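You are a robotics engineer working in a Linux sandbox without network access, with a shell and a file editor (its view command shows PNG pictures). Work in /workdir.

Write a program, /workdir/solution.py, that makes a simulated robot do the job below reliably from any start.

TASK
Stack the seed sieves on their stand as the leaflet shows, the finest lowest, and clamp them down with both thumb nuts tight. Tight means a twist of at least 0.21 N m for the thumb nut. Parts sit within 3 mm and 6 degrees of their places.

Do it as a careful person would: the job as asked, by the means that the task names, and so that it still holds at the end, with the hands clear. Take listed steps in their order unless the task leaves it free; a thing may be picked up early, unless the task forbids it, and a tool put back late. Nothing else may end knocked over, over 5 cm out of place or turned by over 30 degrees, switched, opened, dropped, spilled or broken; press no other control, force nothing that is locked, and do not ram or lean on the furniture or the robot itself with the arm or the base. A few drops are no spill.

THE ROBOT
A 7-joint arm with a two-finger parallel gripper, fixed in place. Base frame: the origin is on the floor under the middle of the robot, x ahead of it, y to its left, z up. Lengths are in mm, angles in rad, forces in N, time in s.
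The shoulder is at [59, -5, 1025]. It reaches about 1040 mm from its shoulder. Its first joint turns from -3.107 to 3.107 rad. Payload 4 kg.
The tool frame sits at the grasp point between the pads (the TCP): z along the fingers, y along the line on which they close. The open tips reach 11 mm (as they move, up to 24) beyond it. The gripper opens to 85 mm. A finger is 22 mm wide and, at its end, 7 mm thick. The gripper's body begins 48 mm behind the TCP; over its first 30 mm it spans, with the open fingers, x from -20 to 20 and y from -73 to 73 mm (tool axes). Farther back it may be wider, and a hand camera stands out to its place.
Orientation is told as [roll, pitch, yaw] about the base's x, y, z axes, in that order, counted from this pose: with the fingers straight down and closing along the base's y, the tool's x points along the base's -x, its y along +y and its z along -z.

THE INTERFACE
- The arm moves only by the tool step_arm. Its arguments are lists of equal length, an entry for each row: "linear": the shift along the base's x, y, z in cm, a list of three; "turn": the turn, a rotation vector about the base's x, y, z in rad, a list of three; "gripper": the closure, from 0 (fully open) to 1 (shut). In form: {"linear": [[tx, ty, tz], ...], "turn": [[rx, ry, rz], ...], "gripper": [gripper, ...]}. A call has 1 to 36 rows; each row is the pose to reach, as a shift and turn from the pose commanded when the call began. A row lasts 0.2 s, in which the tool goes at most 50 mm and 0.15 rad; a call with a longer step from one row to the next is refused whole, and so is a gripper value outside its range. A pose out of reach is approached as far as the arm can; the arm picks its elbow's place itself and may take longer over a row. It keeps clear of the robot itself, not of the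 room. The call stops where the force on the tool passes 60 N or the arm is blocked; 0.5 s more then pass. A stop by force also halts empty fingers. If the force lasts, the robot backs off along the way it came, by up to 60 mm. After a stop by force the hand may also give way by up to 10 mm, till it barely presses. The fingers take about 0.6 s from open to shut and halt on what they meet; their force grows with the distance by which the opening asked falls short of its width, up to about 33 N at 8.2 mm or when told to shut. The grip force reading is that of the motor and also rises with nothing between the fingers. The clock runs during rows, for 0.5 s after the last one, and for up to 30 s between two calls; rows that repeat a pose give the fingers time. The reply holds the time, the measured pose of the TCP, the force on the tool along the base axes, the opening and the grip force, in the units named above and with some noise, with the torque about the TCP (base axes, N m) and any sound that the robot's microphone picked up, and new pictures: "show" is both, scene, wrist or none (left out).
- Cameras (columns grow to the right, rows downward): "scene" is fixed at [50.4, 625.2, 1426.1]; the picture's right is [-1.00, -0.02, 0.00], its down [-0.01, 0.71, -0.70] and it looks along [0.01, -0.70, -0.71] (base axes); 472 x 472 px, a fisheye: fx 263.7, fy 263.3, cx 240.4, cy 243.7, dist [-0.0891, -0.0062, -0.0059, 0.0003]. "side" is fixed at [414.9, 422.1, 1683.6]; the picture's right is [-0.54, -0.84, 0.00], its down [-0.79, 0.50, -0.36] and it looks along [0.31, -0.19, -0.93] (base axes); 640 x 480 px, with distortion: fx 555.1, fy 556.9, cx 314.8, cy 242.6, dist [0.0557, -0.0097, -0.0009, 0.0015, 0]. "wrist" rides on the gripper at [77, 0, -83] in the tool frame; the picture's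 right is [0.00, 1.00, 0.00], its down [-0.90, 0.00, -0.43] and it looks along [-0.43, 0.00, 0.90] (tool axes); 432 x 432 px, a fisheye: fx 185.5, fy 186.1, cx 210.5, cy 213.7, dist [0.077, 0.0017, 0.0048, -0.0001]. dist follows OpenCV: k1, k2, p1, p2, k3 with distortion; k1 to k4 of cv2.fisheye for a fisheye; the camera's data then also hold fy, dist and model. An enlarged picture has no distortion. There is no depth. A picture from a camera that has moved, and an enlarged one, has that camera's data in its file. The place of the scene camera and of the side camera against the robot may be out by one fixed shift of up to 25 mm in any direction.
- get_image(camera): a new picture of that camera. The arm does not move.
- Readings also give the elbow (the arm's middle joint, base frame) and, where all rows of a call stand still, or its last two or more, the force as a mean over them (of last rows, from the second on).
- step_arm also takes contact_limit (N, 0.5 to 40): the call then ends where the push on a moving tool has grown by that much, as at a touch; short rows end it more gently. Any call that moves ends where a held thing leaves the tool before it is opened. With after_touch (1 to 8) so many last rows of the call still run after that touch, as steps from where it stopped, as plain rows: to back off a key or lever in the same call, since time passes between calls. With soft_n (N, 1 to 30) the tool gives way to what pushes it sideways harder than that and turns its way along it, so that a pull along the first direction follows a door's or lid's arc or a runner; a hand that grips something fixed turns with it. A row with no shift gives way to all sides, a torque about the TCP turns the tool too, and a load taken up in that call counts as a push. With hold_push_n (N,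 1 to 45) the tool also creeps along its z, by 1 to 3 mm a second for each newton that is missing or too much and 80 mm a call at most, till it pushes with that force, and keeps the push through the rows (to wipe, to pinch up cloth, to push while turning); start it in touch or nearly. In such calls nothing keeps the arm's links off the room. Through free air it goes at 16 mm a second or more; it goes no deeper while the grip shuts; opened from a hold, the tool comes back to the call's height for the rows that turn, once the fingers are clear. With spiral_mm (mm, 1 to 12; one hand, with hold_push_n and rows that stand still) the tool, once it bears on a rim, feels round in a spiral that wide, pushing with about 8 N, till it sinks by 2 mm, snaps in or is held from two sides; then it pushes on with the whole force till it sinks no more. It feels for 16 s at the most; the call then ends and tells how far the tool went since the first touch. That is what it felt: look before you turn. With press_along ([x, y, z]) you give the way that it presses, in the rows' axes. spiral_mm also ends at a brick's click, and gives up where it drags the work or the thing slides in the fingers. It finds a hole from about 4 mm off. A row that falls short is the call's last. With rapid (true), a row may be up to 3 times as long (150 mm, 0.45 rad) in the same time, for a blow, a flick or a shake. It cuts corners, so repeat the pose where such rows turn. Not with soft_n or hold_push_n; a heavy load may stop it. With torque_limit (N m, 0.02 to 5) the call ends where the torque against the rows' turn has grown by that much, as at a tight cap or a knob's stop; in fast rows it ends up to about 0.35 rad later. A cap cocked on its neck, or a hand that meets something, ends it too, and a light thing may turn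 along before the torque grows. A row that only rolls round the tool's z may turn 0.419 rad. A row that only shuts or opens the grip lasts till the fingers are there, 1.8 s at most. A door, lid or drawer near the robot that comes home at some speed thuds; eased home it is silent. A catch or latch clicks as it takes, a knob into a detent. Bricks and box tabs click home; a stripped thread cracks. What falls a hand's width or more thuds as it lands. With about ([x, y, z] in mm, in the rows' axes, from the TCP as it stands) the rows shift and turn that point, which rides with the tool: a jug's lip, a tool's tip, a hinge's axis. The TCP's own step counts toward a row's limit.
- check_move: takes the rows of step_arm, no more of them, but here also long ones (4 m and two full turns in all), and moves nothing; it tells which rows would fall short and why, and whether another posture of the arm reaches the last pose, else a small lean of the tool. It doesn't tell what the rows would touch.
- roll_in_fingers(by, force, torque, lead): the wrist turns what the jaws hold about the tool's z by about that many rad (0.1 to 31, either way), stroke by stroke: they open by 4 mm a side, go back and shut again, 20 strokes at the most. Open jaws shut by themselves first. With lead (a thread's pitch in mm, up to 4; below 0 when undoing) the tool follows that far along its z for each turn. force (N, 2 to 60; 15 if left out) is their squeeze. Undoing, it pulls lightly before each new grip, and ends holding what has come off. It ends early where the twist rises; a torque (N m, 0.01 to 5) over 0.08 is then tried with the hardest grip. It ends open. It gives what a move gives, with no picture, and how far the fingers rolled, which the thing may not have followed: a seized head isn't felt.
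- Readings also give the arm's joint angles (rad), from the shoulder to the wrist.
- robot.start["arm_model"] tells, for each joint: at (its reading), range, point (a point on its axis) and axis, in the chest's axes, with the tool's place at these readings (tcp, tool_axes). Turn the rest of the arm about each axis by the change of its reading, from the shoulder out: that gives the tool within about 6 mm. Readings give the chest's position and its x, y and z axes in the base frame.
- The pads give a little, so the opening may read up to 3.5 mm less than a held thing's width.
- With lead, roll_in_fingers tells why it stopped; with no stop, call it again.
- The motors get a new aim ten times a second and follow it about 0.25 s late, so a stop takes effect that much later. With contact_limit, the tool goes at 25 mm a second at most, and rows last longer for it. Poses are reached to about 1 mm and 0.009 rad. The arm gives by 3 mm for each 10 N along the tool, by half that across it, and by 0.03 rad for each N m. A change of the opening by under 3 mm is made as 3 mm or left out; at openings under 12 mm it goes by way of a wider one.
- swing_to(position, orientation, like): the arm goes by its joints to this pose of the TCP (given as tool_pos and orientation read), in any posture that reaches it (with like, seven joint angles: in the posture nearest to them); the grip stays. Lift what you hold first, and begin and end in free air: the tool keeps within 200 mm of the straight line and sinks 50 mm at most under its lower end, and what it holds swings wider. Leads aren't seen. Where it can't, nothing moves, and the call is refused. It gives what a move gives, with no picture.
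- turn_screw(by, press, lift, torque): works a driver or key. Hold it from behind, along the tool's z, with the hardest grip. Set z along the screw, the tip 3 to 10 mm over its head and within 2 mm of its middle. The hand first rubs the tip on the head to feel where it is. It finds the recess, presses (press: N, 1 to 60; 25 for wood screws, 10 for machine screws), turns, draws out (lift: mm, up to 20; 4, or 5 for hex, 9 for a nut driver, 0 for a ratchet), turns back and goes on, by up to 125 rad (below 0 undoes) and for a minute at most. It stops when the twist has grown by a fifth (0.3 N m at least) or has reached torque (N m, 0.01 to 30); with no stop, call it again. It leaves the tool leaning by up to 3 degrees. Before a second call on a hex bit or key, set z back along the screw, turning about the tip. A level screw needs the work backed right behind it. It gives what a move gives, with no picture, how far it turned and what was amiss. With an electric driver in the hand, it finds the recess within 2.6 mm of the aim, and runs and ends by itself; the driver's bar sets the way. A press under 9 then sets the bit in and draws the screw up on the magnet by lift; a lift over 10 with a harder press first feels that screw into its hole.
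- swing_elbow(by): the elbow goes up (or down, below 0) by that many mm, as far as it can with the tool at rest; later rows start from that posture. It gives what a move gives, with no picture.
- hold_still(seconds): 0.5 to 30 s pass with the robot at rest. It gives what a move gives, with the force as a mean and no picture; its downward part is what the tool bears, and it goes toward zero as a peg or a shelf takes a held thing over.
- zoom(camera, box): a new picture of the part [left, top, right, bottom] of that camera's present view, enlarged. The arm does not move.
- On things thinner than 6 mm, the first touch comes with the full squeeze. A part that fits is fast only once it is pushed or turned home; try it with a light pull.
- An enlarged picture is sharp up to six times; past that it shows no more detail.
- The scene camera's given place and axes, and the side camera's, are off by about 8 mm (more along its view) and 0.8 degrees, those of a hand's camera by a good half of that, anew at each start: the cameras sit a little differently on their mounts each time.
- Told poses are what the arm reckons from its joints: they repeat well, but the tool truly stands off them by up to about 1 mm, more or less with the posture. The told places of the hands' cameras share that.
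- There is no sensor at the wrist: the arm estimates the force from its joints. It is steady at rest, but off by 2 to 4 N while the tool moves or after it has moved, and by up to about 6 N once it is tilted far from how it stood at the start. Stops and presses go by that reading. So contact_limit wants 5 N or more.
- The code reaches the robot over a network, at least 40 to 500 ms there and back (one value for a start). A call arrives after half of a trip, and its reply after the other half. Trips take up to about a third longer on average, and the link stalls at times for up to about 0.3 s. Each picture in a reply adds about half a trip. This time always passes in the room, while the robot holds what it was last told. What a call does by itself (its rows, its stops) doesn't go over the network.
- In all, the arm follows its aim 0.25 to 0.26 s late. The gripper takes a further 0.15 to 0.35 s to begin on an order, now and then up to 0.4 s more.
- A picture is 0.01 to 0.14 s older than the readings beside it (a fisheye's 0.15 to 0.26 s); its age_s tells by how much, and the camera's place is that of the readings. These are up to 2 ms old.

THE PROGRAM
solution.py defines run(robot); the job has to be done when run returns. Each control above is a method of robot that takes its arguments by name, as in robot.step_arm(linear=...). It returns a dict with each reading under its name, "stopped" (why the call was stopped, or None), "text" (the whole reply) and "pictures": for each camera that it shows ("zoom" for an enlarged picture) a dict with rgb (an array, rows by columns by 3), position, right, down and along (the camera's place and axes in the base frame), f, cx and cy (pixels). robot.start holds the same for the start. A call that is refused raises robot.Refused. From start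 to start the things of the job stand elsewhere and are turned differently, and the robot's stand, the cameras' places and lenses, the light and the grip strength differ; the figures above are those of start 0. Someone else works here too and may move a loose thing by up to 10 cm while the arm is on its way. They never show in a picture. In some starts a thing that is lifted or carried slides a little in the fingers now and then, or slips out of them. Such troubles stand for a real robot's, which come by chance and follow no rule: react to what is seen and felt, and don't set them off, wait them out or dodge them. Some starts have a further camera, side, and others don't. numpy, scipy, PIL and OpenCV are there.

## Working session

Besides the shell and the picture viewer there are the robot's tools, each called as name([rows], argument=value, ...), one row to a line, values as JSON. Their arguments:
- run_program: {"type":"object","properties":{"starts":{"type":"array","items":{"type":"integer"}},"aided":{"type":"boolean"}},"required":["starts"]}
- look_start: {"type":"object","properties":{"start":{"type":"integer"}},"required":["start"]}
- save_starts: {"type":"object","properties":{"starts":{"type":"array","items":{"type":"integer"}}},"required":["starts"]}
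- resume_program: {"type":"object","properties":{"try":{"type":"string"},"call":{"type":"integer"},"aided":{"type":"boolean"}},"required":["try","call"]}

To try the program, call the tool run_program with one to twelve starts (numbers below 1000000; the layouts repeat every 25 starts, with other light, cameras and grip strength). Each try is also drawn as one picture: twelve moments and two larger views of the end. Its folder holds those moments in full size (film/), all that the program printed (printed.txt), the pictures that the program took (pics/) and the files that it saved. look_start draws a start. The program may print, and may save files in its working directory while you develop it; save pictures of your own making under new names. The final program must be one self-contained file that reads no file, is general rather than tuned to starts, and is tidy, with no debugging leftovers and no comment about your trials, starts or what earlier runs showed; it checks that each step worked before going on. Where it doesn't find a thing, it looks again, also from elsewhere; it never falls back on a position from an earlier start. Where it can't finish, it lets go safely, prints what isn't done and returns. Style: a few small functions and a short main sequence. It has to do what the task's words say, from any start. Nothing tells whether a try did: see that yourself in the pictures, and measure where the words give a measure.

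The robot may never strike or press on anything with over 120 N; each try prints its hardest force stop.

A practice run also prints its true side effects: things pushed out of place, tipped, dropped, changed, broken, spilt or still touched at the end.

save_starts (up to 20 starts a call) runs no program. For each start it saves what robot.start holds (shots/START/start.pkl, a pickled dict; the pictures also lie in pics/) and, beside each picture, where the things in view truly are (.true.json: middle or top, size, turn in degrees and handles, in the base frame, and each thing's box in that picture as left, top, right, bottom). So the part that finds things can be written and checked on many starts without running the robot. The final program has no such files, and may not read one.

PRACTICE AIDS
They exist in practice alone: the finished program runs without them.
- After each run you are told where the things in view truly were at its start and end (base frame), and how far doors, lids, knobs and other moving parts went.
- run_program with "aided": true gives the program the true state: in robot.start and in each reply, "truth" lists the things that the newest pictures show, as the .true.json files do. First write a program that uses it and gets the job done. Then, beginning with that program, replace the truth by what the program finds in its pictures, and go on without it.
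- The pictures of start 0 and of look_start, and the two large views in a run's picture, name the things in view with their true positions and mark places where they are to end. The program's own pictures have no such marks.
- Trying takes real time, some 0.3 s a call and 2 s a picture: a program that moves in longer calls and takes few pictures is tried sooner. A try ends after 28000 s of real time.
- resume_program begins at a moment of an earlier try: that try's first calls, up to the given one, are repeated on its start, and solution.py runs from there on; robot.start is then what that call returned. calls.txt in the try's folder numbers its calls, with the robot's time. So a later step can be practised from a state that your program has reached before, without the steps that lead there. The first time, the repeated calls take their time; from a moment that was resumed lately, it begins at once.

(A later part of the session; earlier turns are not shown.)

```bash
cd /workdir; ls; wc -l src/*.py; cat runs/033_start297/log.txt | tail -80
```

```text
__pycache__
build.sh
dev
flip.sh
only.sh
pics
runs
shots
solution.py
src
src_old
src_v1
src_v2
src_v3
start0
tab.py
   80 src/a_base.py
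  155 src/b_shapes.py
  205 src/c_see.py
   81 src/d_find.py
  134 src/e_arm.py
   69 src/f_parts.py
  221 src/g_job.py
  291 src/h_work.py
 1236 total
[469  1265]   overview#71
[469  1265] survey 415s [('secon', [760.0, -79.0, 936.0])]
[469  1265] ADVANCE second thumb nut j [ 0.6  1.   1.4  0.6 -1.1  1.8  0.3]
[477  1315]   fit#72 inspect NUT q 0.87 moved [-0.2  0.2  0.5  0.5 -1.6 -0. ] tilt 0.6 err [ 0.5 -0.3  1.4] true tilt 0 thumb nut
[477  1315]   off place [ 1.4 -0.6  4.5]
[477  1315] TIGHTEN second thumb nut j [-0.1  1.1  0.2  0.2 -0.2  1.8  1. ]
[482  1320]   fit#73 check_stand STAND q 0.75 moved [ 1.2 -0.1 -0.2  0.1  0.  -0. ] tilt 0.1 
[484  1325] SHORT [759.5 -77.8 955.2] [750.4 -76.9 963.1] 0.0 [-0.108, 1.21, 0.305, 0.03, -0.304, 1.895, 0.01] clock: 1324.8 tool_pos: [750.4, -76.9, 963.1] orientation: [-0.002, 0.007, 3.033] ft_force: [-1.7, -0.2, -0.3] torque: [0.09, -0.43, 0.06] grip_width: 42.0 grasp_force: 0.1 joint angles: [-0.108, 1.21, 0.305, 0.03, -0.304, 1.895, 0.01] elbow: [451.1, -48.9, 1172.1] out of reach, approached as far as
[484  1325] !!! TROUBLE in tighten the arm fell short
[484  1325] RECOVER j [-0.1  1.2  0.3  0.  -0.3  1.9  0. ]
[516  1348]   overview#74
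[516  1348] survey 355s [('secon', [759.0, -79.0, 936.0])]
[516  1348] ADVANCE second thumb nut j [ 0.3  0.7  0.3  0.9 -0.2  1.4  0.1]
[522  1391]   fit#75 inspect NUT q 0.88 moved [ 0.1  0.1 -0.1  0.8 -1.7 -0. ] tilt 0.9 err [ 0.5 -0.6  1.3] true tilt 0 thumb nut
[522  1391]   off place [ 0.8 -0.3  4. ]
[522  1391] TIGHTEN second thumb nut j [-0.1  1.1  0.3  0.2 -0.3  1.8  1. ]
[527  1396]   fit#76 check_stand STAND q 0.73 moved [0.6 0.2 0.3 0.1 0.1 0.1] tilt 0.1 
[529  1401] SHORT [759.5 -77.9 955.6] [750.2 -77.4 963.5] 0.0 [-0.106, 1.208, 0.483, 0.03, -0.482, 1.901, 0.007] clock: 1400.7 tool_pos: [750.2, -77.4, 963.5] orientation: [-0.002, 0.009, 3.028] ft_force: [-2.2, 0.7, -0.1] torque: [-0.07, -0.45, -0.01] grip_width: 42.0 grasp_force: 0.1 joint angles: [-0.106, 1.208, 0.483, 0.03, -0.482, 1.901, 0.007] elbow: [451.0, -48.0, 1172.2] out of reach, approached as far
[529  1401] !!! TROUBLE in tighten the arm fell short
[529  1401] RECOVER j [-0.1  1.2  0.5  0.  -0.5  1.9  0. ]
[561  1423]   overview#77
[561  1423] survey 337s [('secon', [759.0, -79.0, 936.0])]
[561  1423] ADVANCE second thumb nut j [ 0.4  0.6  0.5  1.1 -0.3  1.4  0.2]
[569  1470]   fit#78 inspect NUT q 0.89 moved [ 0.4  0.2  0.1  0.5 -1.1  0. ] tilt 0.6 err [ 0.3 -0.4  1.5] true tilt 0 thumb nut
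[569  1470]   off place [ 1.1 -0.2  3.8]
[569  1470] TIGHTEN second thumb nut j [-0.1  1.1  0.2  0.2 -0.2  1.9  1. ]
[574  1475]   fit#79 check_stand STAND q 0.70 moved [ 1.6  0.1 -0.5  0.1 -0.1  0.1] tilt 0.1 
[576  1480] SHORT [759.9 -78.3 955. ] [750.1 -77.1 962.9] 0.0 [-0.108, 1.211, 0.271, 0.028, -0.265, 1.897, 0.009] clock: 1479.9 tool_pos: [750.1, -77.1, 962.9] orientation: [0.002, 0.007, 3.033] ft_force: [-1.1, -0.6, 0.2] torque: [0.1, -0.28, 0.06] grip_width: 42.0 grasp_force: 0.1 joint angles: [-0.108, 1.211, 0.271, 0.028, -0.265, 1.897, 0.009] elbow: [452.0, -47.9, 1171.1] out of reach, approached as far as
[576  1480] !!! TROUBLE in tighten the arm fell short
[576  1480] RECOVER j [-0.1  1.2  0.3  0.  -0.3  1.9  0. ]
[608  1502]   overview#80
[608  1502] survey 12s [('secon', [759.0, -79.0, 936.0])]
[608  1502] ADVANCE second thumb nut j [ 0.3  0.6  0.2  1.1 -0.1  1.3  0.1]
[614  1525]   fit#81 inspect NUT q 0.68 moved [ 0.3  0.3  1.4 -1.2 -0.5 -0.6] tilt 1.4 err [ 0.6 -0.4  2.1] true tilt 0 thumb nut
[614  1525]   off place [1.4 0.1 5.6]
[614  1525] TIGHTEN second thumb nut j [-0.1  1.1  0.3  0.2 -0.3  1.8  1. ]
[619  1540]   fit#82 check_stand STAND q 0.70 moved [ 0.4  0.1 -0.1  0.1  0.2  0. ] tilt 0.2 
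[621  1545] SHORT [758.6 -78.  956. ] [751.  -77.2 962. ] 0.0 [-0.106, 1.208, 0.368, 0.037, -0.365, 1.89, 0.007] clock: 1544.7 tool_pos: [751.0, -77.2, 962.0] orientation: [-0.002, 0.008, 3.028] ft_force: [-0.4, 0.1, -0.8] torque: [0.0, -0.18, -0.1] grip_width: 42.0 grasp_force: 0.0 joint angles: [-0.106, 1.208, 0.368, 0.037, -0.365, 1.89, 0.007] elbow: [451.0, -48.0, 1172.0] out of reach, approached as far as
[621  1545] !!! TROUBLE in tighten the arm fell short
[621  1545] RECOVER j [-0.1  1.2  0.4  0.  -0.4  1.9  0. ]
[653  1568]   overview#83
[653  1568] survey 462s [('secon', [759.0, -79.0, 935.0])]
[653  1568] ADVANCE second thumb nut j [ 0.4  0.8  0.4  0.6 -0.3  1.6  0.1]
[659  1611]   fit#84 inspect NUT q 0.87 moved [ 0.9  0.2  1.2  0.3 -1.4 -0. ] tilt 0.9 err [ 0.5 -0.4  1.5] true tilt 0 thumb nut
[659  1611]   off place [ 1.7 -0.9  3.7]
[659  1611] TIGHTEN second thumb nut j [-0.1  1.1  0.4  0.2 -0.4  1.8  1.1]
[664  1616]   fit#85 check_stand STAND q 0.73 moved [ 2.2 -0.5 -0.5  0.1 -0.1 -0.1] tilt 0.2 
[666  1621] SHORT [760.2 -78.3 955. ] [750.  -77.3 962.5] 0.0 [-0.103, 1.21, 0.59, 0.024, -0.583, 1.904, 0.003] clock: 1621.0 tool_pos: [750.0, -77.3, 962.5] orientation: [0.002, 0.007, 3.024] ft_force: [-1.9, -1.2, -0.4] torque: [0.18, -0.47, 0.11] grip_width: 42.0 grasp_force: 0.1 joint angles: [-0.103, 1.21, 0.59, 0.024, -0.583, 1.904, 0.003] elbow: [452.0, -47.1, 1170.1] out of reach, approached as far as
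[666  1621] !!! TROUBLE in tighten the arm fell short
[666  1621] RECOVER j [-0.1  1.2  0.6  0.  -0.6  1.9  0. ]
[698  1643]   overview#86
[698  1643] survey 363s [('secon', [759.0, -78.0, 936.0])]
[698  1643] ADVANCE second thumb nut j [ 0.5  0.7  0.6  0.8 -0.4  1.6  0.2]
[706  1691]   fit#87 inspect NUT q 0.85 moved [-0.1  0.1  0.8 -0.2 -0.8 -0.1] tilt 0.4 err [ 0.4 -0.4  1.6] true tilt 0 thumb nut
[706  1691]   off place [0.9 0.1 5.4]
[706  1691] TIGHTEN second thumb nut j [-0.1  1.1  0.2  0.2 -0.1  1.8  1. ]
[711  1696]   fit#88 check_stand STAND q 0.67 moved [-0.3  0.7  0.3  0.1  0.2 -0.1] tilt 0.2 
[713  1700] SHORT [758.5 -77.5 955.8] [751.3 -77.2 960.8] 0.0 [-0.11, 1.215, 0.22, 0.028, -0.22, 1.892, 0.002] clock: 1700.0 tool_pos: [751.3, -77.2, 960.8] orientation: [-0.002, 0.009, 3.026] ft_force: [0.5, -0.3, 1.3] torque: [0.09, -0.05, 0.03] grip_width: 42.0 grasp_force: 0.0 joint angles: [-0.11, 1.215, 0.22, 0.028, -0.22, 1.892, 0.002] elbow: [452.1, -49.1, 1170.0] out of reach, approached as far as t
[713  1700] !!! TROUBLE in tighten the arm fell short
[713  1700] RECOVER j [-0.1  1.2  0.2  0.  -0.2  1.9  0. ]
[745  1723]   overview#89
[745  1723] survey 460s [('secon', [759.0, -78.0, 937.0])]
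[745  1723] ADVANCE second thumb nut j [ 0.2  0.9  0.2  0.4 -0.2  1.7  0. ]
[751  1767]   fit#90 inspect NUT q 0.91 moved [ 0.  -0.   0.1  0.3 -0.2  0.1] tilt 0.7 err [ 0.5 -0.4  1.7] true tilt 0 thumb nut
[751  1767]   off place [ 1.  -0.7  4.3]
[751  1767] TIGHTEN second thumb nut j [-0.1  1.1  0.3  0.2 -0.3  1.8  1. ]
[756  1772]   fit#91 check_stand STAND q 0.70 moved [ 0.9 -0.2 -0.2  0.   0.1 -0.4] tilt 0.1 
[758  1776] SHORT [759.4 -78.3 955.5] [749.7 -76.8 963.4] 0.0 [-0.103, 1.204, 0.38, 0.038, -0.372, 1.894, 0.007] clock: 1776.2 tool_pos: [749.7, -76.8, 963.4] orientation: [0.003, 0.007, 3.03] ft_force: [-1.8, -1.0, -0.7] torque: [0.16, -0.41, 0.04] grip_width: 42.0 grasp_force: 0.1 joint angles: [-0.103, 1.204, 0.38, 0.038, -0.372, 1.894, 0.007] elbow: [451.0, -46.0, 1172.9] out of reach, approached as far as
[758  1776] !!! TROUBLE in tighten the arm fell short
[758  1776] RECOVER j [-0.1  1.2  0.4  0.  -0.4  1.9  0. ]
[790  1799]   overview#92
[790  1799] survey 399s [('secon', [759.0, -78.0, 937.0])]
[790  1799] ADVANCE second thumb nut j [ 0.4  0.7  0.4  0.8 -0.3  1.5  0.1]
[796  1842]   fit#93 inspect NUT q 0.78 moved [ 0.1  0.  -0.5 -0.9 -0.3  0. ] tilt 1.1 err [ 0.5 -0.4  1.2] true tilt 0 thumb nut
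[796  1842]   off place [ 1.6 -0.7  3.7]
[796  1842] TIGHTEN second thumb nut j [-0.1  1.1  0.4  0.2 -0.4  1.8  1.1]
[801  1847]   fit#94 check_stand STAND q 0.70 moved [ 2.2 -0.  -0.4  0.1 -0.2 -0.3] tilt 0.2 
[803  1852] SHORT [760.2 -78.2 954.8] [748.9 -77.2 963.6] 0.0 [-0.103, 1.203, 0.525, 0.04, -0.52, 1.901, 0.012] clock: 1851.8 tool_pos: [748.9, -77.2, 963.6] orientation: [-0.002, 0.003, 3.032] ft_force: [-1.7, -0.3, -0.1] torque: [0.09, -0.36, -0.05] grip_width: 42.0 grasp_force: 0.0 joint angles: [-0.103, 1.203, 0.525, 0.04, -0.52, 1.901, 0.012] elbow: [451.1, -47.0, 1173.2] out of reach, approached as far 
[803  1852] !!! TROUBLE in tighten the arm fell short
[809  1862] END cpu 2966
```

```bash
cd /workdir; cat src/a_base.py src/b_*.py src/c_*.py
```

```text
"""Stack the seed sieves on their stand and clamp them down with both thumb nuts.

Everything is found with the hand camera, by fitting the edges of known shapes to its pictures.
Poses are 4x4 matrices in the base frame. Lengths are in mm, angles in rad.
"""
from collections import namedtuple
from contextlib import suppress
from itertools import product

import cv2
import numpy as np
from numpy.linalg import inv, norm
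from scipy import ndimage
from scipy.optimize import differential_evolution, least_squares
from scipy.spatial.transform import Rotation


class Trouble(Exception):
    """A step did not work."""


# ---------------------------------------------------------------- poses

def frame(shift=(0, 0, 0), turn=(0, 0, 0)):
    """The pose with this shift and rotation vector; rows of them give a stack of poses."""
    pose = np.zeros(np.broadcast_shapes(np.shape(shift), np.shape(turn))[:-1] + (4, 4))
    pose[..., :3, :3] = Rotation.from_rotvec(turn).as_matrix()
    pose[..., :3, 3], pose[..., 3, 3] = shift, 1
    return pose


def apply(pose, points):
    return np.asarray(points) @ pose[:3, :3].T + pose[:3, 3]


def apply_each(poses, points):
    return points @ poses[:, :3, :3].transpose(0, 2, 1) + poses[:, None, :3, 3]


def raised(pose, height):
    return frame((0, 0, height)) @ pose


def wrap(angle):
    return (angle + np.pi) % (2 * np.pi) - np.pi


def distance(a, b):
    return norm(a[:3, 3] - b[:3, 3])


def alike(a, b):
    return distance(a, b) < 12 and norm(a[:3, :3] - b[:3, :3]) < .4


def tilt(pose):
    """How far the pose's z axis is from the vertical."""
    return np.arccos(min(1, abs(pose[2, 2])))


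def heading(pose):
    """The direction of the pose's x axis, seen from above."""
    return np.arctan2(pose[1, 0], pose[0, 0])


def level(pose):
    """The pose made upright, with its x axis over where it was."""
    return frame(pose[:3, 3], (0, 0, heading(pose)))


def tool_frame(position, yaw, lean=(0, 0, 0)):
    """Fingers down, the camera's side towards `yaw`, then leant by a level rotation vector."""
    return frame(position, lean) @ frame(turn=(0, 0, yaw)) @ frame(turn=(np.pi, 0, 0))


def yaw_and_lean(tool):
    lean = np.array([tool[1, 2], -tool[0, 2], 0]) / np.sinc(tilt(tool) / np.pi)
    return heading(frame(turn=-lean) @ tool), lean


# ---------------------------------------------------------------- shapes

class Box:
    """A solid between limits along x, y and z."""

    def __init__(self, *limits):
        self.low, self.high = np.sort(np.array(limits, float)).T

    def excess(self, points):
        """How far the points lie beyond each pair of limits; below 0 between them."""
        return np.maximum(self.low - points, points - self.high)

    def contains(self, points):
        return (self.excess(points) < -.1).all(-1)

    def gap(self, points):
        """The distance to the nearest of the points; below 0 if one lies inside."""
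        excess = self.excess(points)
        return (norm(np.maximum(excess, 0), axis=-1) + np.minimum(excess.max(-1), 0)).min()

    def grid(self, steps):
        """Points on the solid's faces."""
        axes = [np.linspace(a, b, int((b - a) / s) + 2) for a, b, s in zip(self.low, self.high, steps)]
        points = np.stack(np.meshgrid(*axes), -1).reshape(-1, 3)
        return points[((points == self.low) | (points == self.high)).any(1)]

    def surface(self, step):
        return self.grid([step] * 3)

    def outline(self, eye):
        return np.zeros((0, 2, 3))


class Tube(Box):
    """A solid between two radii and two heights, round an upright axis at x."""

    def __init__(self, radii, heights, x=0):
        super().__init__(radii, (-3.2, 3.2), heights)
        self.axis = np.array([x, 0., 0])

    def excess(self, points):
        x, y, z = np.moveaxis(points - self.axis, -1, 0)
        radius = np.hypot(x, y)
        return np.stack([np.maximum(self.low[0] - radius if self.low[0] else -np.inf, radius - self.high[0]),
                         np.maximum(self.low[2] - z, z - self.high[2])], -1)

    def surface(self, step):
        radius, angle, z = self.grid([step, step / self.high[0], step]).T
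        return np.c_[radius * np.cos(angle), radius * np.sin(angle), z] + self.axis

    def outline(self, eye):
        """The two straight flanks that it shows to an eye."""
        x, y, _ = eye - self.axis
        radius, length = self.high[0], self.high[2] - self.low[2]
        if np.hypot(x, y) < radius + 10 or length < 10:
            return super().outline(eye)
        angles = np.arctan2(y, x) + np.arccos(radius / np.hypot(x, y)) * np.array([-1, 1])
        feet = np.c_[radius * np.cos(angles), radius * np.sin(angles), [self.low[2]] * 2] + self.axis
        return np.concatenate([line(foot, foot + [0, 0, length], 8) for foot in feet])


def line(start, end, count):
    """An edge, as pairs of a point on it and a point a little further along."""
    share = (np.arange(count)[:, None, None] + [[.5], [.51]]) / count
    return np.add(start, share * np.subtract(end, start))


def circle(radius, z, count, x=0):
    angle = line([0], [2 * np.pi], count)[..., 0]
    return np.stack([x + radius * np.cos(angle), radius * np.sin(angle), z + 0 * angle], -1)


def rectangle(x, y, z, along, across):
    corners = [(x, y, z), (-x, y, z), (-x, -y, z), (x, -y, z)]
    return np.concatenate([line(corners[i - 1], corners[i], along if i % 2 else across) for i in range(4)])


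def tilts(*angles, ways=8):
    """Upright, and tipped by each of these angles in all directions."""
    ways = np.arange(ways) * 2 * np.pi / ways
    return [frame()] + [frame(turn=(a * np.cos(w), a * np.sin(w), 0)) for a in angles for w in ways]


def yaws(count):
    return [frame(turn=(0, 0, np.pi * i / count)) for i in range(count)]


class Shape:
    """A thing's solids, its edges, the ways it may lie, the doubt of a first find, and where its colour shows."""

    def __init__(self, solids, edges=(), lies=(), doubt=(3, 3, 3, .15, .15, .001), skin=()):
        self.solids, self.lies, self.doubt = solids, lies, np.array(doubt)
        self.edges, self.skin = (np.concatenate([np.zeros((0, 2, 3)), *lines]) for lines in (edges, skin))
        self.points = np.concatenate([solid.surface(3) for solid in solids])
        self.size = norm(self.points, axis=1).max()
        self.flip = frame((0, 0, solids[0].low[2] + solids[0].high[2]), (np.pi, 0, 0))  # turns it over in place

    def gap(self, pose, points):
        return min(solid.gap(apply(inv(pose), points)) for solid in self.solids)

    def bottom(self, pose):
        return apply(pose, self.points)[:, 2].min()

    def resting(self, pose, ground):
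        """The pose, raised or lowered until the thing rests at this height."""
        return raised(pose, ground - self.bottom(pose))


STUDS = (-56, 56)
OVERTURNED = [frame(turn=(np.pi, 0, 0))] + tilts(np.pi / 2, ways=12)[1:]
RIM = [circle(29, 15, 48), circle(26.85, 15, 48)]
WALL = [circle(28, 15, 24), circle(25.5, 9, 24), circle(25.5, 2, 24)]
PAN = Shape([Tube((25.9, 29), (-14, 15)), Tube((0, 28), (-15, -11))],
            RIM + [circle(25.9, -11, 24), circle(27.5, -15, 48)], tilts(.3), skin=WALL)
SIEVE = Shape([Tube((25.9, 29), (-9, 15)), Tube((0, 25.5), (-15, -7))],
              RIM + [circle(29, -9, 32), circle(23.7, -15, 48)], tilts(.3), skin=WALL + [circle(27.5, -9, 24)])
LID = Shape([Tube((0, 28.9), (-6, -2.1)), Tube((0, 25.5), (-12, -6)), Tube((0, 12.9), (-2.1, 11))],
            [circle(12, 12, 36), circle(12.9, -.8, 24), circle(28.9, -2.1, 40)], tilts(.3))
NUT = Shape([Tube((4.3, 13.7), (-4, 8)), Tube((5.4, 11), (-8, -4))],
            [circle(13.75, 8, 36), circle(4.3, 8, 28), circle(13.7, -4, 28), circle(11, -8, 28), circle(5.4, -8, 28)],
            tilts(.5, .9, ways=12), (3, 3, 3, .25, .25, .001), [circle(13.7, z, 24) for z in (0, 4)])
BAR = Shape([Box((-72, 72), (-11.7, 11.7), (-6, 6))],
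            [rectangle(72, 11.7, z, 20, 6) for z in (-6, 6)] + [circle(5.1, z, 16, x) for x in STUDS for z in (-6, 6)]
            + [line((x, y, -6), (x, y, 6), 4) for x in (-72, 72) for y in (-11.7, 11.7)],
            [yaw @ frame(turn=(roll, pitch, 0)) for yaw in yaws(45)
             for roll, pitch in ((0, 0), (0, .28), (0, -.28), (.5, 0), (-.5, 0), (np.pi / 2, 0))],
            (5, 3, 4, .25, .12, .04))
STAND = Shape([Box((-74.5, 74.5), (-49.5, 49.5), (0, 16)), Tube((31.7, 36), (16, 22.5))]
              + [Tube((0, radius), heights, x) for x in STUDS for radius, heights in ((7, (16, 161)), (4, (161, 184)))],
              [rectangle(74.5, 49.5, 16, 14, 10), circle(31.7, 22.5, 32), circle(29.7, 16, 32)]
              + [circle(radius, z, 24, x) for x in STUDS for radius, z in ((7, 161), (3.03, 185))],
              yaws(45), (3, 3, 2, .001, .001, .04))
BOARD = Shape([Box((-270, 270), (-155, 155), (-8, 0))] + [Box((x - 4, x + 4), (75, 125), (0, 10)) for x in (-35, 35)],
              [rectangle(270, 155, 0, 50, 30)], doubt=(10, 10, 15, .001, .001, .02))
# The things round the board, in the board's frame.
MAT = Shape([Box((-360, 360), (-230, 240), (-9, -8))])
LEAFLET = Shape([Box((-300, 300), (222 + .27 * z, 223 + .27 * z), (z, z + 20)) for z in range(0, 240, 20)])
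CLOTH = Shape([Box((-400, -285), (60, 300), (-8, 60))])


def fingertip(opening):
    """How far the fingertips reach beyond the tool's centre point."""
    return np.sqrt(57 ** 2 - (opening / 2 - 6) ** 2) - 33


def hand_solids(opening):
    """The hand in the tool frame; the last solid is the camera."""
    pad, tip, link = opening / 2, fingertip(opening), 62 + .15 * opening
    fingers = [Box((-x, x), (side * pad, side * (pad + y)), (tip - back, tip - front)) for side in (-1, 1)
               for x, y, back, front in ((11, 7, 37, 0), (11, 11, 42, 6), (20, 32, 64, 42))]
    body = [Box((-20, 20), (-link, link), (-100, -45)), Tube((0, 37.5), (-170, -100)), Tube((0, 47), (-310, -170))]
    fittings = [Box((-55, -32), (-18, 18), (-117, -80)), Box((35, 77), (-45, 45), (-163, -140))]
    return fingers + body + fittings + [Box((35, 98), (-15, 15), (-123, -80))]


# ---------------------------------------------------------------- seeing

COLOURS = {'grey': (.34, .33, .32), 'blue': (.19, .31, .5), 'green': (.23, .48, .28),
           'yellow': (.5, .37, .13), 'red': (.62, .21, .17)}


def camera_frame(picture):
    axes = np.c_[picture['right'], picture['down'], picture['along']]
    return frame(picture['position'], Rotation.from_matrix(axes).as_rotvec())


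def sample(image, pixels):
    """The image's values at rows of pixel positions; 0 outside it."""
    return cv2.remap(image, np.ascontiguousarray(pixels, np.float32), None, cv2.INTER_LINEAR)


def edge_field(image, faint=60):
    """Each pixel's edge as a vector of twice its normal's angle, with a length that levels off at 1."""
    x, y = (cv2.Sobel(np.log(image + 25), -1, *order, scale=16) for order in ((1, 0), (0, 1)))
    field = np.dstack([(x * x - y * y).sum(-1), (2 * x * y).sum(-1)])
    return field / (np.hypot(field[..., :1], field[..., 1:]) + faint)


class View:
    """An enlarged picture of the hand camera, and where the tool was when it was taken."""

    def __init__(self, picture, arm, carried):
        self.arm, self.tool = arm, camera_frame(picture) @ inv(arm.told_mount)
        self.blockers = [(hand_solids(arm.width)[:-1], self.tool)]
        self.blockers += [(shape.solids, self.tool @ held) for shape, held in carried]
        self.focal, self.centre = picture['f'], np.array([picture['cx'], picture['cy']])
        self.image = cv2.GaussianBlur(picture['rgb'].astype(np.float32), (0, 0), .7)
        self.field = edge_field(self.image)

    @property
    def camera(self):
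        return self.tool @ self.arm.mount

    def project(self, points):
        seen = apply(inv(self.camera), points)
        return seen[..., :2] / np.maximum(seen[..., 2:], 1) * self.focal + self.centre

    def frames(self, pixels):
        return ((pixels > 3) & (pixels < np.array(self.image.shape[1::-1]) - 4)).all(-1)

    def free(self):
        """A mask of the pixels that the hand does not cover."""
        size = np.array(self.image.shape[1::-1])
        pixels = (np.mgrid[:24, :24].T.reshape(-1, 2) + .5) * size / 24
        ends = apply(self.camera, np.c_[(pixels - self.centre) / self.focal, np.ones(len(pixels))] * 200)
        clear = in_sight(ends, self.camera[:3, 3], self.blockers)
        return cv2.resize(clear.reshape(24, 24).astype(np.uint8), size, interpolation=cv2.INTER_NEAREST)

    def trace(self, edges):
        """Where edges lie in the picture, and their normals there."""
        pixels = self.project(edges)
        normals = (pixels[..., 1, ::-1] - pixels[..., 0, ::-1]) * [1, -1]
        return pixels[..., 0, :], normals / (norm(normals, axis=-1, keepdims=True) + 1e-12)

    def scale(self, point):
        """Pixels per mm at a point."""
        return self.focal / max(1, apply(inv(self.camera), point)[2])

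    def sees(self, points, things):
        """Which points lie in the picture and are hidden neither by the hand nor by these things."""
        seen = self.frames(self.project(points))
        blockers = self.blockers + [(shape.solids, pose) for shape, pose in things]
        seen[seen] = in_sight(points[seen], self.camera[:3, 3], blockers)
        return seen

    def visible(self, shape, pose, others):
        """The edges of the shape that show."""
        eye = apply(inv(pose), self.camera[:3, 3])
        edges = np.concatenate([shape.edges] + [solid.outline(eye) for solid in shape.solids])
        return edges[self.sees(apply(pose, edges[:, 0]), [(shape, pose), *others])]

    def match(self, edges, reach):
        """For each edge point the nearest strong edge within `reach` pixels, its normal, and whether there is one."""
        pixels, normals = self.trace(edges)
        offsets = np.arange(-reach - 1, reach + 1.1, .5)
        across = pixels[:, None] + offsets[:, None] * normals[:, None]
        colours = sample(self.image, across)
        slope = norm(colours[:, 2:] - colours[:, :-2], axis=-1)
        aligned = agreement(sample(self.field, across[:, 2:-2]), normals[:, None])
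        before, peak, after = slope[:, :-2], slope[:, 1:-1], slope[:, 2:]
        worth = (peak >= before) & (peak > after) & (aligned > .25) & self.frames(across[:, 2:-2])
        worth = worth * np.sqrt(peak) * np.exp(-(offsets[2:-2] / reach) ** 2)
        best = np.arange(len(edges)), worth.argmax(1)
        fraction = (after - before)[best] / (2 * peak - before - after + 1e-6)[best] / 4
        return pixels + (offsets[2:-2][best[1]] + fraction.clip(-.25, .25))[:, None] * normals, normals, worth[best] > 0


def agreement(field, normals):
    x, y = normals[..., 0], normals[..., 1]
    return field[..., 0] * (x * x - y * y) + field[..., 1] * 2 * x * y


def in_sight(points, eye, blockers):
    """Which points the eye sees past these solids."""
    rays = eye - points
    steps = np.r_[np.geomspace(.6, 20, 12), np.arange(24, 420, 5)][:, None] / norm(rays, axis=1)[:, None, None]
    path = points[:, None] + np.minimum(steps, 1) * rays[:, None]
    clear = np.ones(len(points), bool)
    for solids, pose in blockers:
        local = apply(inv(pose), path)
        for solid in solids:
            clear &= ~solid.contains(local).any(1)
    return clear


def shown(shape, pose, views, others):
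    pairs = [(view, view.visible(shape, pose, others)) for view in views]
    return [(view, edges) for view, edges in pairs if len(edges) > 5]


def search(shape, pose, views, spread, others):
    """Random search, coarse to fine, for the pose near this one whose edges lie best on those in the views."""
    pairs, random = shown(shape, pose, views, others), np.random.default_rng(0)
    mean, scatter = np.zeros(6), np.diag(spread ** 2)
    widest = max(spread[:3].max(), spread[3:].max() * shape.size / 2)
    for blur in np.geomspace(widest / 2.5, .3, 9):
        steps = random.multivariate_normal(mean, scatter, 250)
        poses = pose @ frame(steps[:, :3], steps[:, 3:])
        scores = np.zeros(len(steps))
        for view, edges in pairs:
            sigma = np.clip(blur * view.scale(pose[:3, 3]), .5, 25)
            field = cv2.GaussianBlur(view.field, (0, 0), sigma) * np.hypot(sigma, 1.5)
            pixels, normals = view.trace(apply_each(poses, edges.reshape(-1, 3)).reshape(len(steps), -1, 2, 3))
            scores += agreement(sample(field, pixels), normals).sum(1)
        best = steps[np.argsort(-scores)[:25]]
        mean, scatter = best.mean(0), np.cov(best.T) + scatter * .1
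    return pose @ frame(mean[:3], mean[3:])


def extent(normals):
    """An amount of edge that counts only as far as it runs in more than one direction."""
    return np.sqrt(abs(np.linalg.det(normals.T @ normals)))


def polish(shape, pose, views, spread, others):
    """Fit the pose to the nearest edges; also gives the share of the visible edges that were found."""
    pairs, step = shown(shape, pose, views, others), np.zeros(6)
    if not pairs:
        return pose, 0

    def offsets(step):
        at = pose @ frame(step[:3], step[3:])
        return [((view.project(apply(at, edges[:, 0])) - pixels) * normals).sum(1) * found
                for (view, edges), (pixels, normals, found) in zip(pairs, matches)]

    def misses(step):
        return np.concatenate(offsets(step) + [step / spread])

    for reach in (4, 3, 2.5, 2):
        matches = [view.match(apply(pose @ frame(step[:3], step[3:]), edges), reach) for view, edges in pairs]
        step = least_squares(misses, step, x_scale=spread, loss='soft_l1', f_scale=.5, max_nfev=8).x
    hits = [normals[found & (np.abs(miss) < 1.2)] for (_, normals, found), miss in zip(matches, offsets(step))]
    whole = sum(extent(normals) for _, normals, _ in matches) + 1e-9
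    return pose @ frame(step[:3], step[3:]), sum(map(extent, hits)) / whole


def locate(shape, guess, views, spread, others=()):
    """The shape's pose near a guess and how well it fits (0 to 1); spread is the guess's doubt in its own axes."""
    spread = np.array(spread, float)
    return polish(shape, search(shape, guess, views, spread, others), views, spread, others)


def best_fit(shape, guesses, views, spread, others, good):
    """Locate the shape from one guess after another, until a fit is good; gives the best."""
    fits = []
    for guess in guesses:
        fits.append(locate(shape, guess, views, spread, others))
        if fits[-1][1] > good:
            break
    return max(fits, key=lambda fit: fit[1])


def recognise(shape, guess, views, others, good, upset):
    """Locate a loose part, which may be tilted otherwise than guessed, or even upside down if it was upset."""
    guesses = [guess] + [level(guess) @ lie for lie in tilts(.5, .9)]
    if upset:
        guesses += [shape.resting(level(guess) @ lie, shape.bottom(guess)) for lie in [frame()] + OVERTURNED]
    pose, fit = best_fit(shape, guesses, views, shape.doubt, others, good)
    if shape is BAR and abs(pose[2, 1]) < .3:  # so small a roll is hard to see: it counts only if it fits much better
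        unrolled = locate(shape, level(pose), views, (2, 2, 4, 1e-4, .06, .02), others)
        return unrolled if unrolled[1] > fit - .15 else (pose, fit)
    if upset and shape in (PAN, SIEVE, NUT):
        favour = -.1 if shape is NUT else .07  # for the top; the edges of a nut's underside are faint
        flipped = locate(shape, pose @ shape.flip, views, shape.doubt, others)
        return max((pose, fit), flipped, key=lambda found: found[1] * (1 + favour * found[0][2, 2]))
    return pose, fit


def colour(shape, pose, views, others):
    """The name of a thing's colour; None for a shape whose colour tells nothing."""
    if not len(shape.skin):
        return None
    points, things = apply(pose, shape.skin[:, 0]), [(shape, pose), *others]
    seen = np.concatenate([sample(view.image, view.project(points)[None])[0][view.sees(points, things)]
                           for view in views])
    seen = seen[seen.min(1) < 235] + 1
    shares = np.median(seen / seen.sum(1, keepdims=True), axis=0) if len(seen) else COLOURS['grey']
    return min(COLOURS, key=lambda name: norm(np.subtract(shares, COLOURS[name])))
```

```bash
cd /workdir; cat src/d_*.py src/e_*.py src/f_*.py
```

```text
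# ---------------------------------------------------------------- searching

VOLUME = np.array([(-330., -230, -9), (330, 240, 48)])  # the space searched, in the board's frame
CELL = np.array([1.5, 1.5, 3])
GROUNDS = (-8, 0, 10)  # heights of the mat, the board and its strips


def fisheye_pixels(lens, points):
    """Where points in the camera's frame lie in its whole picture."""
    off = np.hypot(points[..., :1], points[..., 1:2]) + 1e-9
    angle = np.arctan2(off, points[..., 2:])
    bent = angle * np.polyval([*lens['dist'][::-1], 1], angle ** 2)
    return points[..., :2] / off * bent * [lens['f'], lens['fy']] + [lens['cx'], lens['cy']]


def match_board(picture):
    """The board in a whole picture, as wood with green mat around it; its y points away from the robot."""
    red, green, _ = cv2.GaussianBlur(picture['rgb'].astype(np.float32), (0, 0), 1).transpose(2, 0, 1)
    greenness = np.clip(10 * (green - red) / (green + red + 30), -.5, 1)
    camera, margins = camera_frame(picture), ((6, 8), (8, 28), (-8, -8), (-30, -30))
    bands = np.concatenate([rectangle(270 + x, 155 + y, 0, 14, 6)[:, 0] for x, y in margins])

    def poses(u, v, depth, yaw):
        return frame(camera[:3, 3] + np.c_[u * depth, v * depth, -depth], np.c_[0 * yaw, 0 * yaw, yaw])

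    def misfit(values):
        found = sample(greenness, fisheye_pixels(picture, apply_each(inv(camera) @ poses(*values), bands)))
        outside, inside = np.split(found, 2, axis=1)
        return np.maximum(inside, 0).mean(1) - outside.mean(1) + .3 * inside.mean(1)

    best = differential_evolution(misfit, [(-1, 1), (-1, 1), (300, 750), (-1, 3.2)], strategy='rand1bin', popsize=100,
                                  maxiter=200, seed=0, polish=False, vectorized=True, updating='deferred')
    board = poses(*best.x)[0]
    return board @ frame(turn=(0, 0, np.pi * (board[:2, 1] @ board[:2, 3] < 0))), -best.fun


def edge_volume(views, board):
    """The edges that the views agree on, in level slices over the board."""
    shape = np.round((VOLUME[1] - VOLUME[0]) / CELL).astype(int) + 1
    total, count = np.zeros((*shape[::-1], 2), np.float32), np.zeros(shape[::-1], np.float32)
    for (view, free), layer in product([(view, view.free()) for view in views], range(shape[2])):
        lens = np.c_[np.eye(3, 2) * view.focal, [*view.centre, 1]]
        plane = (inv(view.camera) @ board @ frame(VOLUME[0] + [0, 0, layer * CELL[2]]))[:3, [0, 1, 3]]
        warp = dict(M=lens @ plane * [*CELL[:2], 1], dsize=shape[:2].tolist(),
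                    flags=cv2.INTER_LINEAR | cv2.WARP_INVERSE_MAP)
        seen = cv2.erode(cv2.warpPerspective(free, **warp), None)
        left, top, width, height = cv2.boundingRect(seen)
        if width:
            part = np.s_[top:top + height, left:left + width]
            total[layer][part] += edge_field(cv2.warpPerspective(view.image, **warp)[part], 150) * seen[part][..., None]
            count[layer] += seen
    return ndimage.gaussian_filter(total / np.maximum(count, 1)[..., None], (0, .7, .7, 0))


def candidates(shape, lies, volume, board, count):
    """The poses on or beside the board in which the shape's edges match the volume best."""
    pad = 60
    volume = np.pad(volume, ((0, 0), (pad, pad), (pad, pad), (0, 0))).transpose(3, 0, 1, 2).copy()
    rows, columns = np.array(volume.shape[2:]) - 2 * pad
    best, which, poses = np.zeros((rows, columns), np.float32), np.zeros((rows, columns), int), []
    for lie in lies:
        edges = apply(lie, shape.edges)
        edges = edges[in_sight(edges[:, 0], np.array([0, 0, 1e4]), [(shape.solids, lie)])][::2]
        angles = 2 * np.arctan2(*(edges[:, 1] - edges[:, 0]).T[1::-1])
        weights = np.float32(np.c_[np.cos(angles), np.sin(angles)] / len(edges))
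        for ground in GROUNDS:
            height = ground - shape.bottom(lie)
            cells = np.round((edges[:, 0] + [0, 0, height - VOLUME[0, 2]]) / CELL).astype(int) + [pad, pad, 0]
            score = np.zeros_like(best)
            for (x, y, z), weight in zip(cells, weights):
                if z < volume.shape[1]:
                    window = volume[:, z, y:y + rows, x:x + columns]
                    score -= window[0] * weight[0] + window[1] * weight[1]
            which[score > best] = len(poses)
            best = np.maximum(best, score)
            poses.append(raised(lie, height))
    peaks = np.argwhere((best == ndimage.maximum_filter(best, 15)) & (best > 0))
    peaks = sorted(map(tuple, peaks), key=lambda peak: -best[peak])[:count]
    return [board @ frame([*(VOLUME[0, :2] + CELL[:2] * peak[::-1]), 0]) @ poses[which[peak]] for peak in peaks]


# ---------------------------------------------------------------- the arm

UPPER_ARM, FOREARM, WRIST = 421, 314, 309.5
FULL_OPENING = 85


class Arm:
    """The arm with its gripper and camera."""

    def __init__(self, robot):
        start = robot.start
        self.robot, self.opening, self.lens = robot, FULL_OPENING, start['pictures']['wrist']
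        offset = np.multiply(start['arm_model']['point'][0], [1, 1, 0])
        self.shoulder = start['chest position'] + offset @ start['chest axes']
        self.read(start)
        self.mount = self.told_mount = inv(self.pose) @ camera_frame(self.lens)

    def read(self, reply):
        turn = Rotation.from_euler('xyz', reply['orientation']).as_rotvec()
        self.pose = frame(reply['tool_pos'], turn) @ frame(turn=(0, np.pi, 0))
        self.width, self.joints = reply['grip_width'], reply['joint angles']

    def do(self, control, **arguments):
        """Call one of the robot's controls; gives the reason if it was stopped."""
        try:
            reply = control(**arguments)
        except self.robot.Refused as why:
            raise Trouble(why)
        self.read(reply)
        return reply['stopped']

    def step(self, shifts, turns, **options):
        return self.do(self.robot.step_arm, linear=(shifts / 10).tolist(), turn=turns.tolist(),
                       gripper=[1 - self.opening / FULL_OPENING] * len(shifts), **options)

    def bearing(self, pose):
        x, y, _ = pose[:3, 3] - self.shoulder
        return np.arctan2(y, x)

    def twist(self, tool):
        """About how far the last joint is from its middle at this pose."""
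        return abs(wrap(heading(tool) - self.bearing(tool)))

    def reaches(self, tool, spare=2):
        """Whether the arm, elbow up, is long enough for the pose and its wrist bends far enough."""
        x, y, z = apply(tool, [0, 0, -WRIST]) - self.shoulder
        out, span = np.hypot(x, y), norm([x, y, z]) + spare
        if span >= UPPER_ARM + FOREARM:
            return False
        droop = np.arccos(min(1, (FOREARM ** 2 + span ** 2 - UPPER_ARM ** 2) / (2 * FOREARM * span)))
        forearm = np.array([x, y, out * np.tan(np.arctan2(z, out) - droop)])
        return forearm @ tool[:3, 2] > np.cos(2) * norm(forearm)

    def near(self, tool, spare=3):
        """The pose, drawn towards the shoulder until it is within reach."""
        inward = frame([-np.cos(self.bearing(tool)), -np.sin(self.bearing(tool)), 0])
        for _ in range(400):
            if self.reaches(tool, spare):
                break
            tool = inward @ tool
        return tool

    def follow(self, goal, rows=1, **options):
        """Go straight to a pose, the wrist turning the way that keeps it in range; gives the reason for a stop."""
        (yaw, lean), (end_yaw, end_lean) = yaw_and_lean(self.pose), yaw_and_lean(goal)
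        start, shift, turn = self.pose[:3, 3], goal[:3, 3] - self.pose[:3, 3], wrap(end_yaw - yaw)
        roll = self.joints[6] + turn - wrap(self.bearing(goal) - self.bearing(self.pose))
        turn += wrap(roll) - roll
        rows = int(max(rows, 1 + norm(shift) / 40, 1 + (abs(turn) + norm(end_lean - lean)) / .13))
        path = [tool_frame(start + t * shift, yaw + t * turn, lean + t * (end_lean - lean))
                for t in np.linspace(0, 1, rows + 1)]
        for poses in np.array_split(path[1:] + [goal], 1 + rows // 22):
            turns = Rotation.from_matrix(poses[:, :3, :3] @ self.pose[:3, :3].T).as_rotvec()
            stopped = self.step((poses - self.pose)[:, :3, 3], turns, **options)
            if stopped:
                return stopped

    def move(self, goal, **options):
        for _ in range(2):
            stopped = self.follow(goal, **options)
            if stopped:
                raise Trouble(stopped)
            if distance(self.pose, goal) < 5:
                return
        raise Trouble('the arm fell short')

    def descend(self, goal):
        """Move slowly, and stop at a touch."""
        self.move(goal, contact_limit=10)

    def settle(self, goal):
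        for _ in range(4):
            if distance(self.pose, goal) > .3:
                self.move(goal)

    def grip(self, opening):
        self.opening = min(opening, FULL_OPENING)
        self.step(np.zeros((2, 3)), np.zeros((2, 3)))

    def holds(self):
        return self.opening == 0 and self.width > 8

    def face(self, bearing):
        """Swing up high to a bearing, a radian at a time, into the plain posture with the elbow up."""
        self.move(self.near(raised(self.pose, max(0, self.shoulder[2] + 100 - self.pose[2, 3]))))
        start, end = self.bearing(self.pose), wrap(bearing)
        for angle in np.linspace(start, end, 2 + int(abs(end - start)))[1:].tolist():
            position = self.shoulder + [450 * np.cos(angle), 450 * np.sin(angle), 100]
            self.do(self.robot.swing_to, position=position.tolist(), orientation=[0, 0, wrap(angle - np.pi)],
                    like=[angle, .3, 0, 1.4, 0, 1.4, 0])

    def untwist(self):
        """Go back to the plain posture if the elbow has strayed or the wrist has flipped."""
        if abs(self.joints[2]) > .5 or self.joints[5] < 0:
            self.face(self.bearing(self.pose))

    def aim(self, eye, lean):
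        """Bring the camera to a point, with the fingers leant away from the robot."""
        bearing = self.bearing(frame(eye))
        tool = tool_frame(eye, bearing, (lean * np.sin(bearing), -lean * np.cos(bearing), 0))
        self.move(self.near(tool @ frame(-self.mount[:3, 3])))

    def picture(self):
        return self.robot.get_image(camera='wrist')['pictures']['wrist']

    def look(self, pose, radius, carried=()):
        """An enlarged view of what lies within a radius of a pose; `carried` lists (shape, pose in the tool)."""
        seen = apply(inv(self.pose @ self.mount), pose[:3, 3])
        half, last = max(20, np.arctan(radius / norm(seen)) * self.lens['f']), len(self.lens['rgb']) - 1
        middle = fisheye_pixels(self.lens, seen).clip(0, last)
        box = np.r_[middle - half, middle + half].clip(0, last).astype(int).tolist()
        return View(self.robot.zoom(camera='wrist', box=box)['pictures']['zoom'], self, carried)


# ---------------------------------------------------------------- the parts

SPARE = 12  # how much wider than a part the fingers open
Hold = namedtuple('Hold', 'cost tool square width')  # only a square hold lets the part be put in its place


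def spins(count):
    return [frame(turn=(0, 0, 2 * np.pi * i / count)) for i in range(count)]


def holds(width, height, offsets=(0,), sides=(0,), rises=(0, 2), pitches=np.linspace(-.6, .6, 13), rolls=(0,), tip=0):
    """Ways to grip a part across its y, at this height over its middle, when it is tipped so far about its x."""
    choices = np.array(list(product(offsets, sides, rises, pitches, rolls)), float)
    offset, side, rise, pitch, roll = choices.T[..., None]
    x, y, z = np.eye(3)
    tools = (frame(turn=tip * x) @ frame(offset * x + side * y + height * z, pitch * y) @ frame(turn=(np.pi + roll) * x)
             @ frame((6 + width / 2 * np.abs(np.sin(roll)) - rise - fingertip(width)) * z))
    steep = np.maximum(np.abs(pitch.ravel()) - .61, 0)
    square = (roll.ravel() == 0) & (steep == 0) & (tip == 0)
    costs = np.abs(choices) @ [.04, .5, .6, 10, 15] + 20 * steep + 6 * ~square
    return [Hold(*hold, width) for hold in zip(costs, tools, square)]


def righting_holds(width, height):
    """Ways to grip a round part that lies on its side or its head."""
    pitches = np.linspace(.75, np.pi, 40)
    return holds(width, height, rises=(0, 4, 8), pitches=np.r_[-pitches, pitches])


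class Kind:
    """How a part is handled: it sinks by `entry` into its seat, stands `proud` of its place, and fits in `turns`."""

    def __init__(self, shape, holds, entry, proud=0, turns=spins(36)):
        self.shape, self.holds, self.entry, self.proud, self.turns = shape, holds, entry, proud, np.array(turns)

    def askew(self, pose):
        """How far such a part is from being the right way up."""
        return np.arccos((pose @ self.turns)[:, 2, 2].max().clip(-1, 1))


PANS = Kind(PAN, holds(58, 8) + righting_holds(58, .5), 7)
SIEVES = Kind(SIEVE, holds(58, 8) + righting_holds(58, 3), 6)
LIDS = Kind(LID, holds(26, 6.5), 6)
BARS = Kind(BAR, holds(24, 3, range(-45, 46, 15))
            + holds(24, 3, range(-60, 61, 20), (-4, 0, 4), (0, 2, 4, 6), (-.2, 0, .2), np.linspace(-.82, .82, 42))
            + holds(12, 9, range(-40, 41, 20), (0,), (0,), (-.2, 0, .2), np.linspace(-.3, .3, 13), tip=np.pi / 2),
            24, turns=[frame()] + [frame(turn=np.pi * axis) for axis in np.eye(3)])
NUTS = Kind(NUT, holds(27.5, 1.6) + righting_holds(27.5, 2), 4.5, proud=7.5)


class Part:
    """A loose part, and its place in the stand's frame."""

    def __init__(self, name, kind, colour, height, x=0):
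        self.name, self.kind, self.shape, self.colour = name, kind, kind.shape, colour
        self.place, self.pose = frame((x, 0, height)), None
        self.tried, self.doubted = [], []  # tool poses and poses of its own that have led to trouble
        self.handled = self.tight = self.done = False


def leaflet():
    """The parts in the order in which they go on, the finest sieve lowest."""
    colours = 'blue', 'green', 'yellow', 'red'
    sieves = [Part(f'{name} sieve', SIEVES, name, 55 + 24 * i) for i, name in enumerate(colours)]
    nuts = [Part(f'{which} thumb nut', NUTS, 'yellow', 181, x) for which, x in zip(('first', 'second'), STUDS)]
    return [Part('catch pan', PANS, 'grey', 31), *sieves, Part('lid', LIDS, None, 148),
            Part('clamp bar', BARS, None, 167), *nuts]
```

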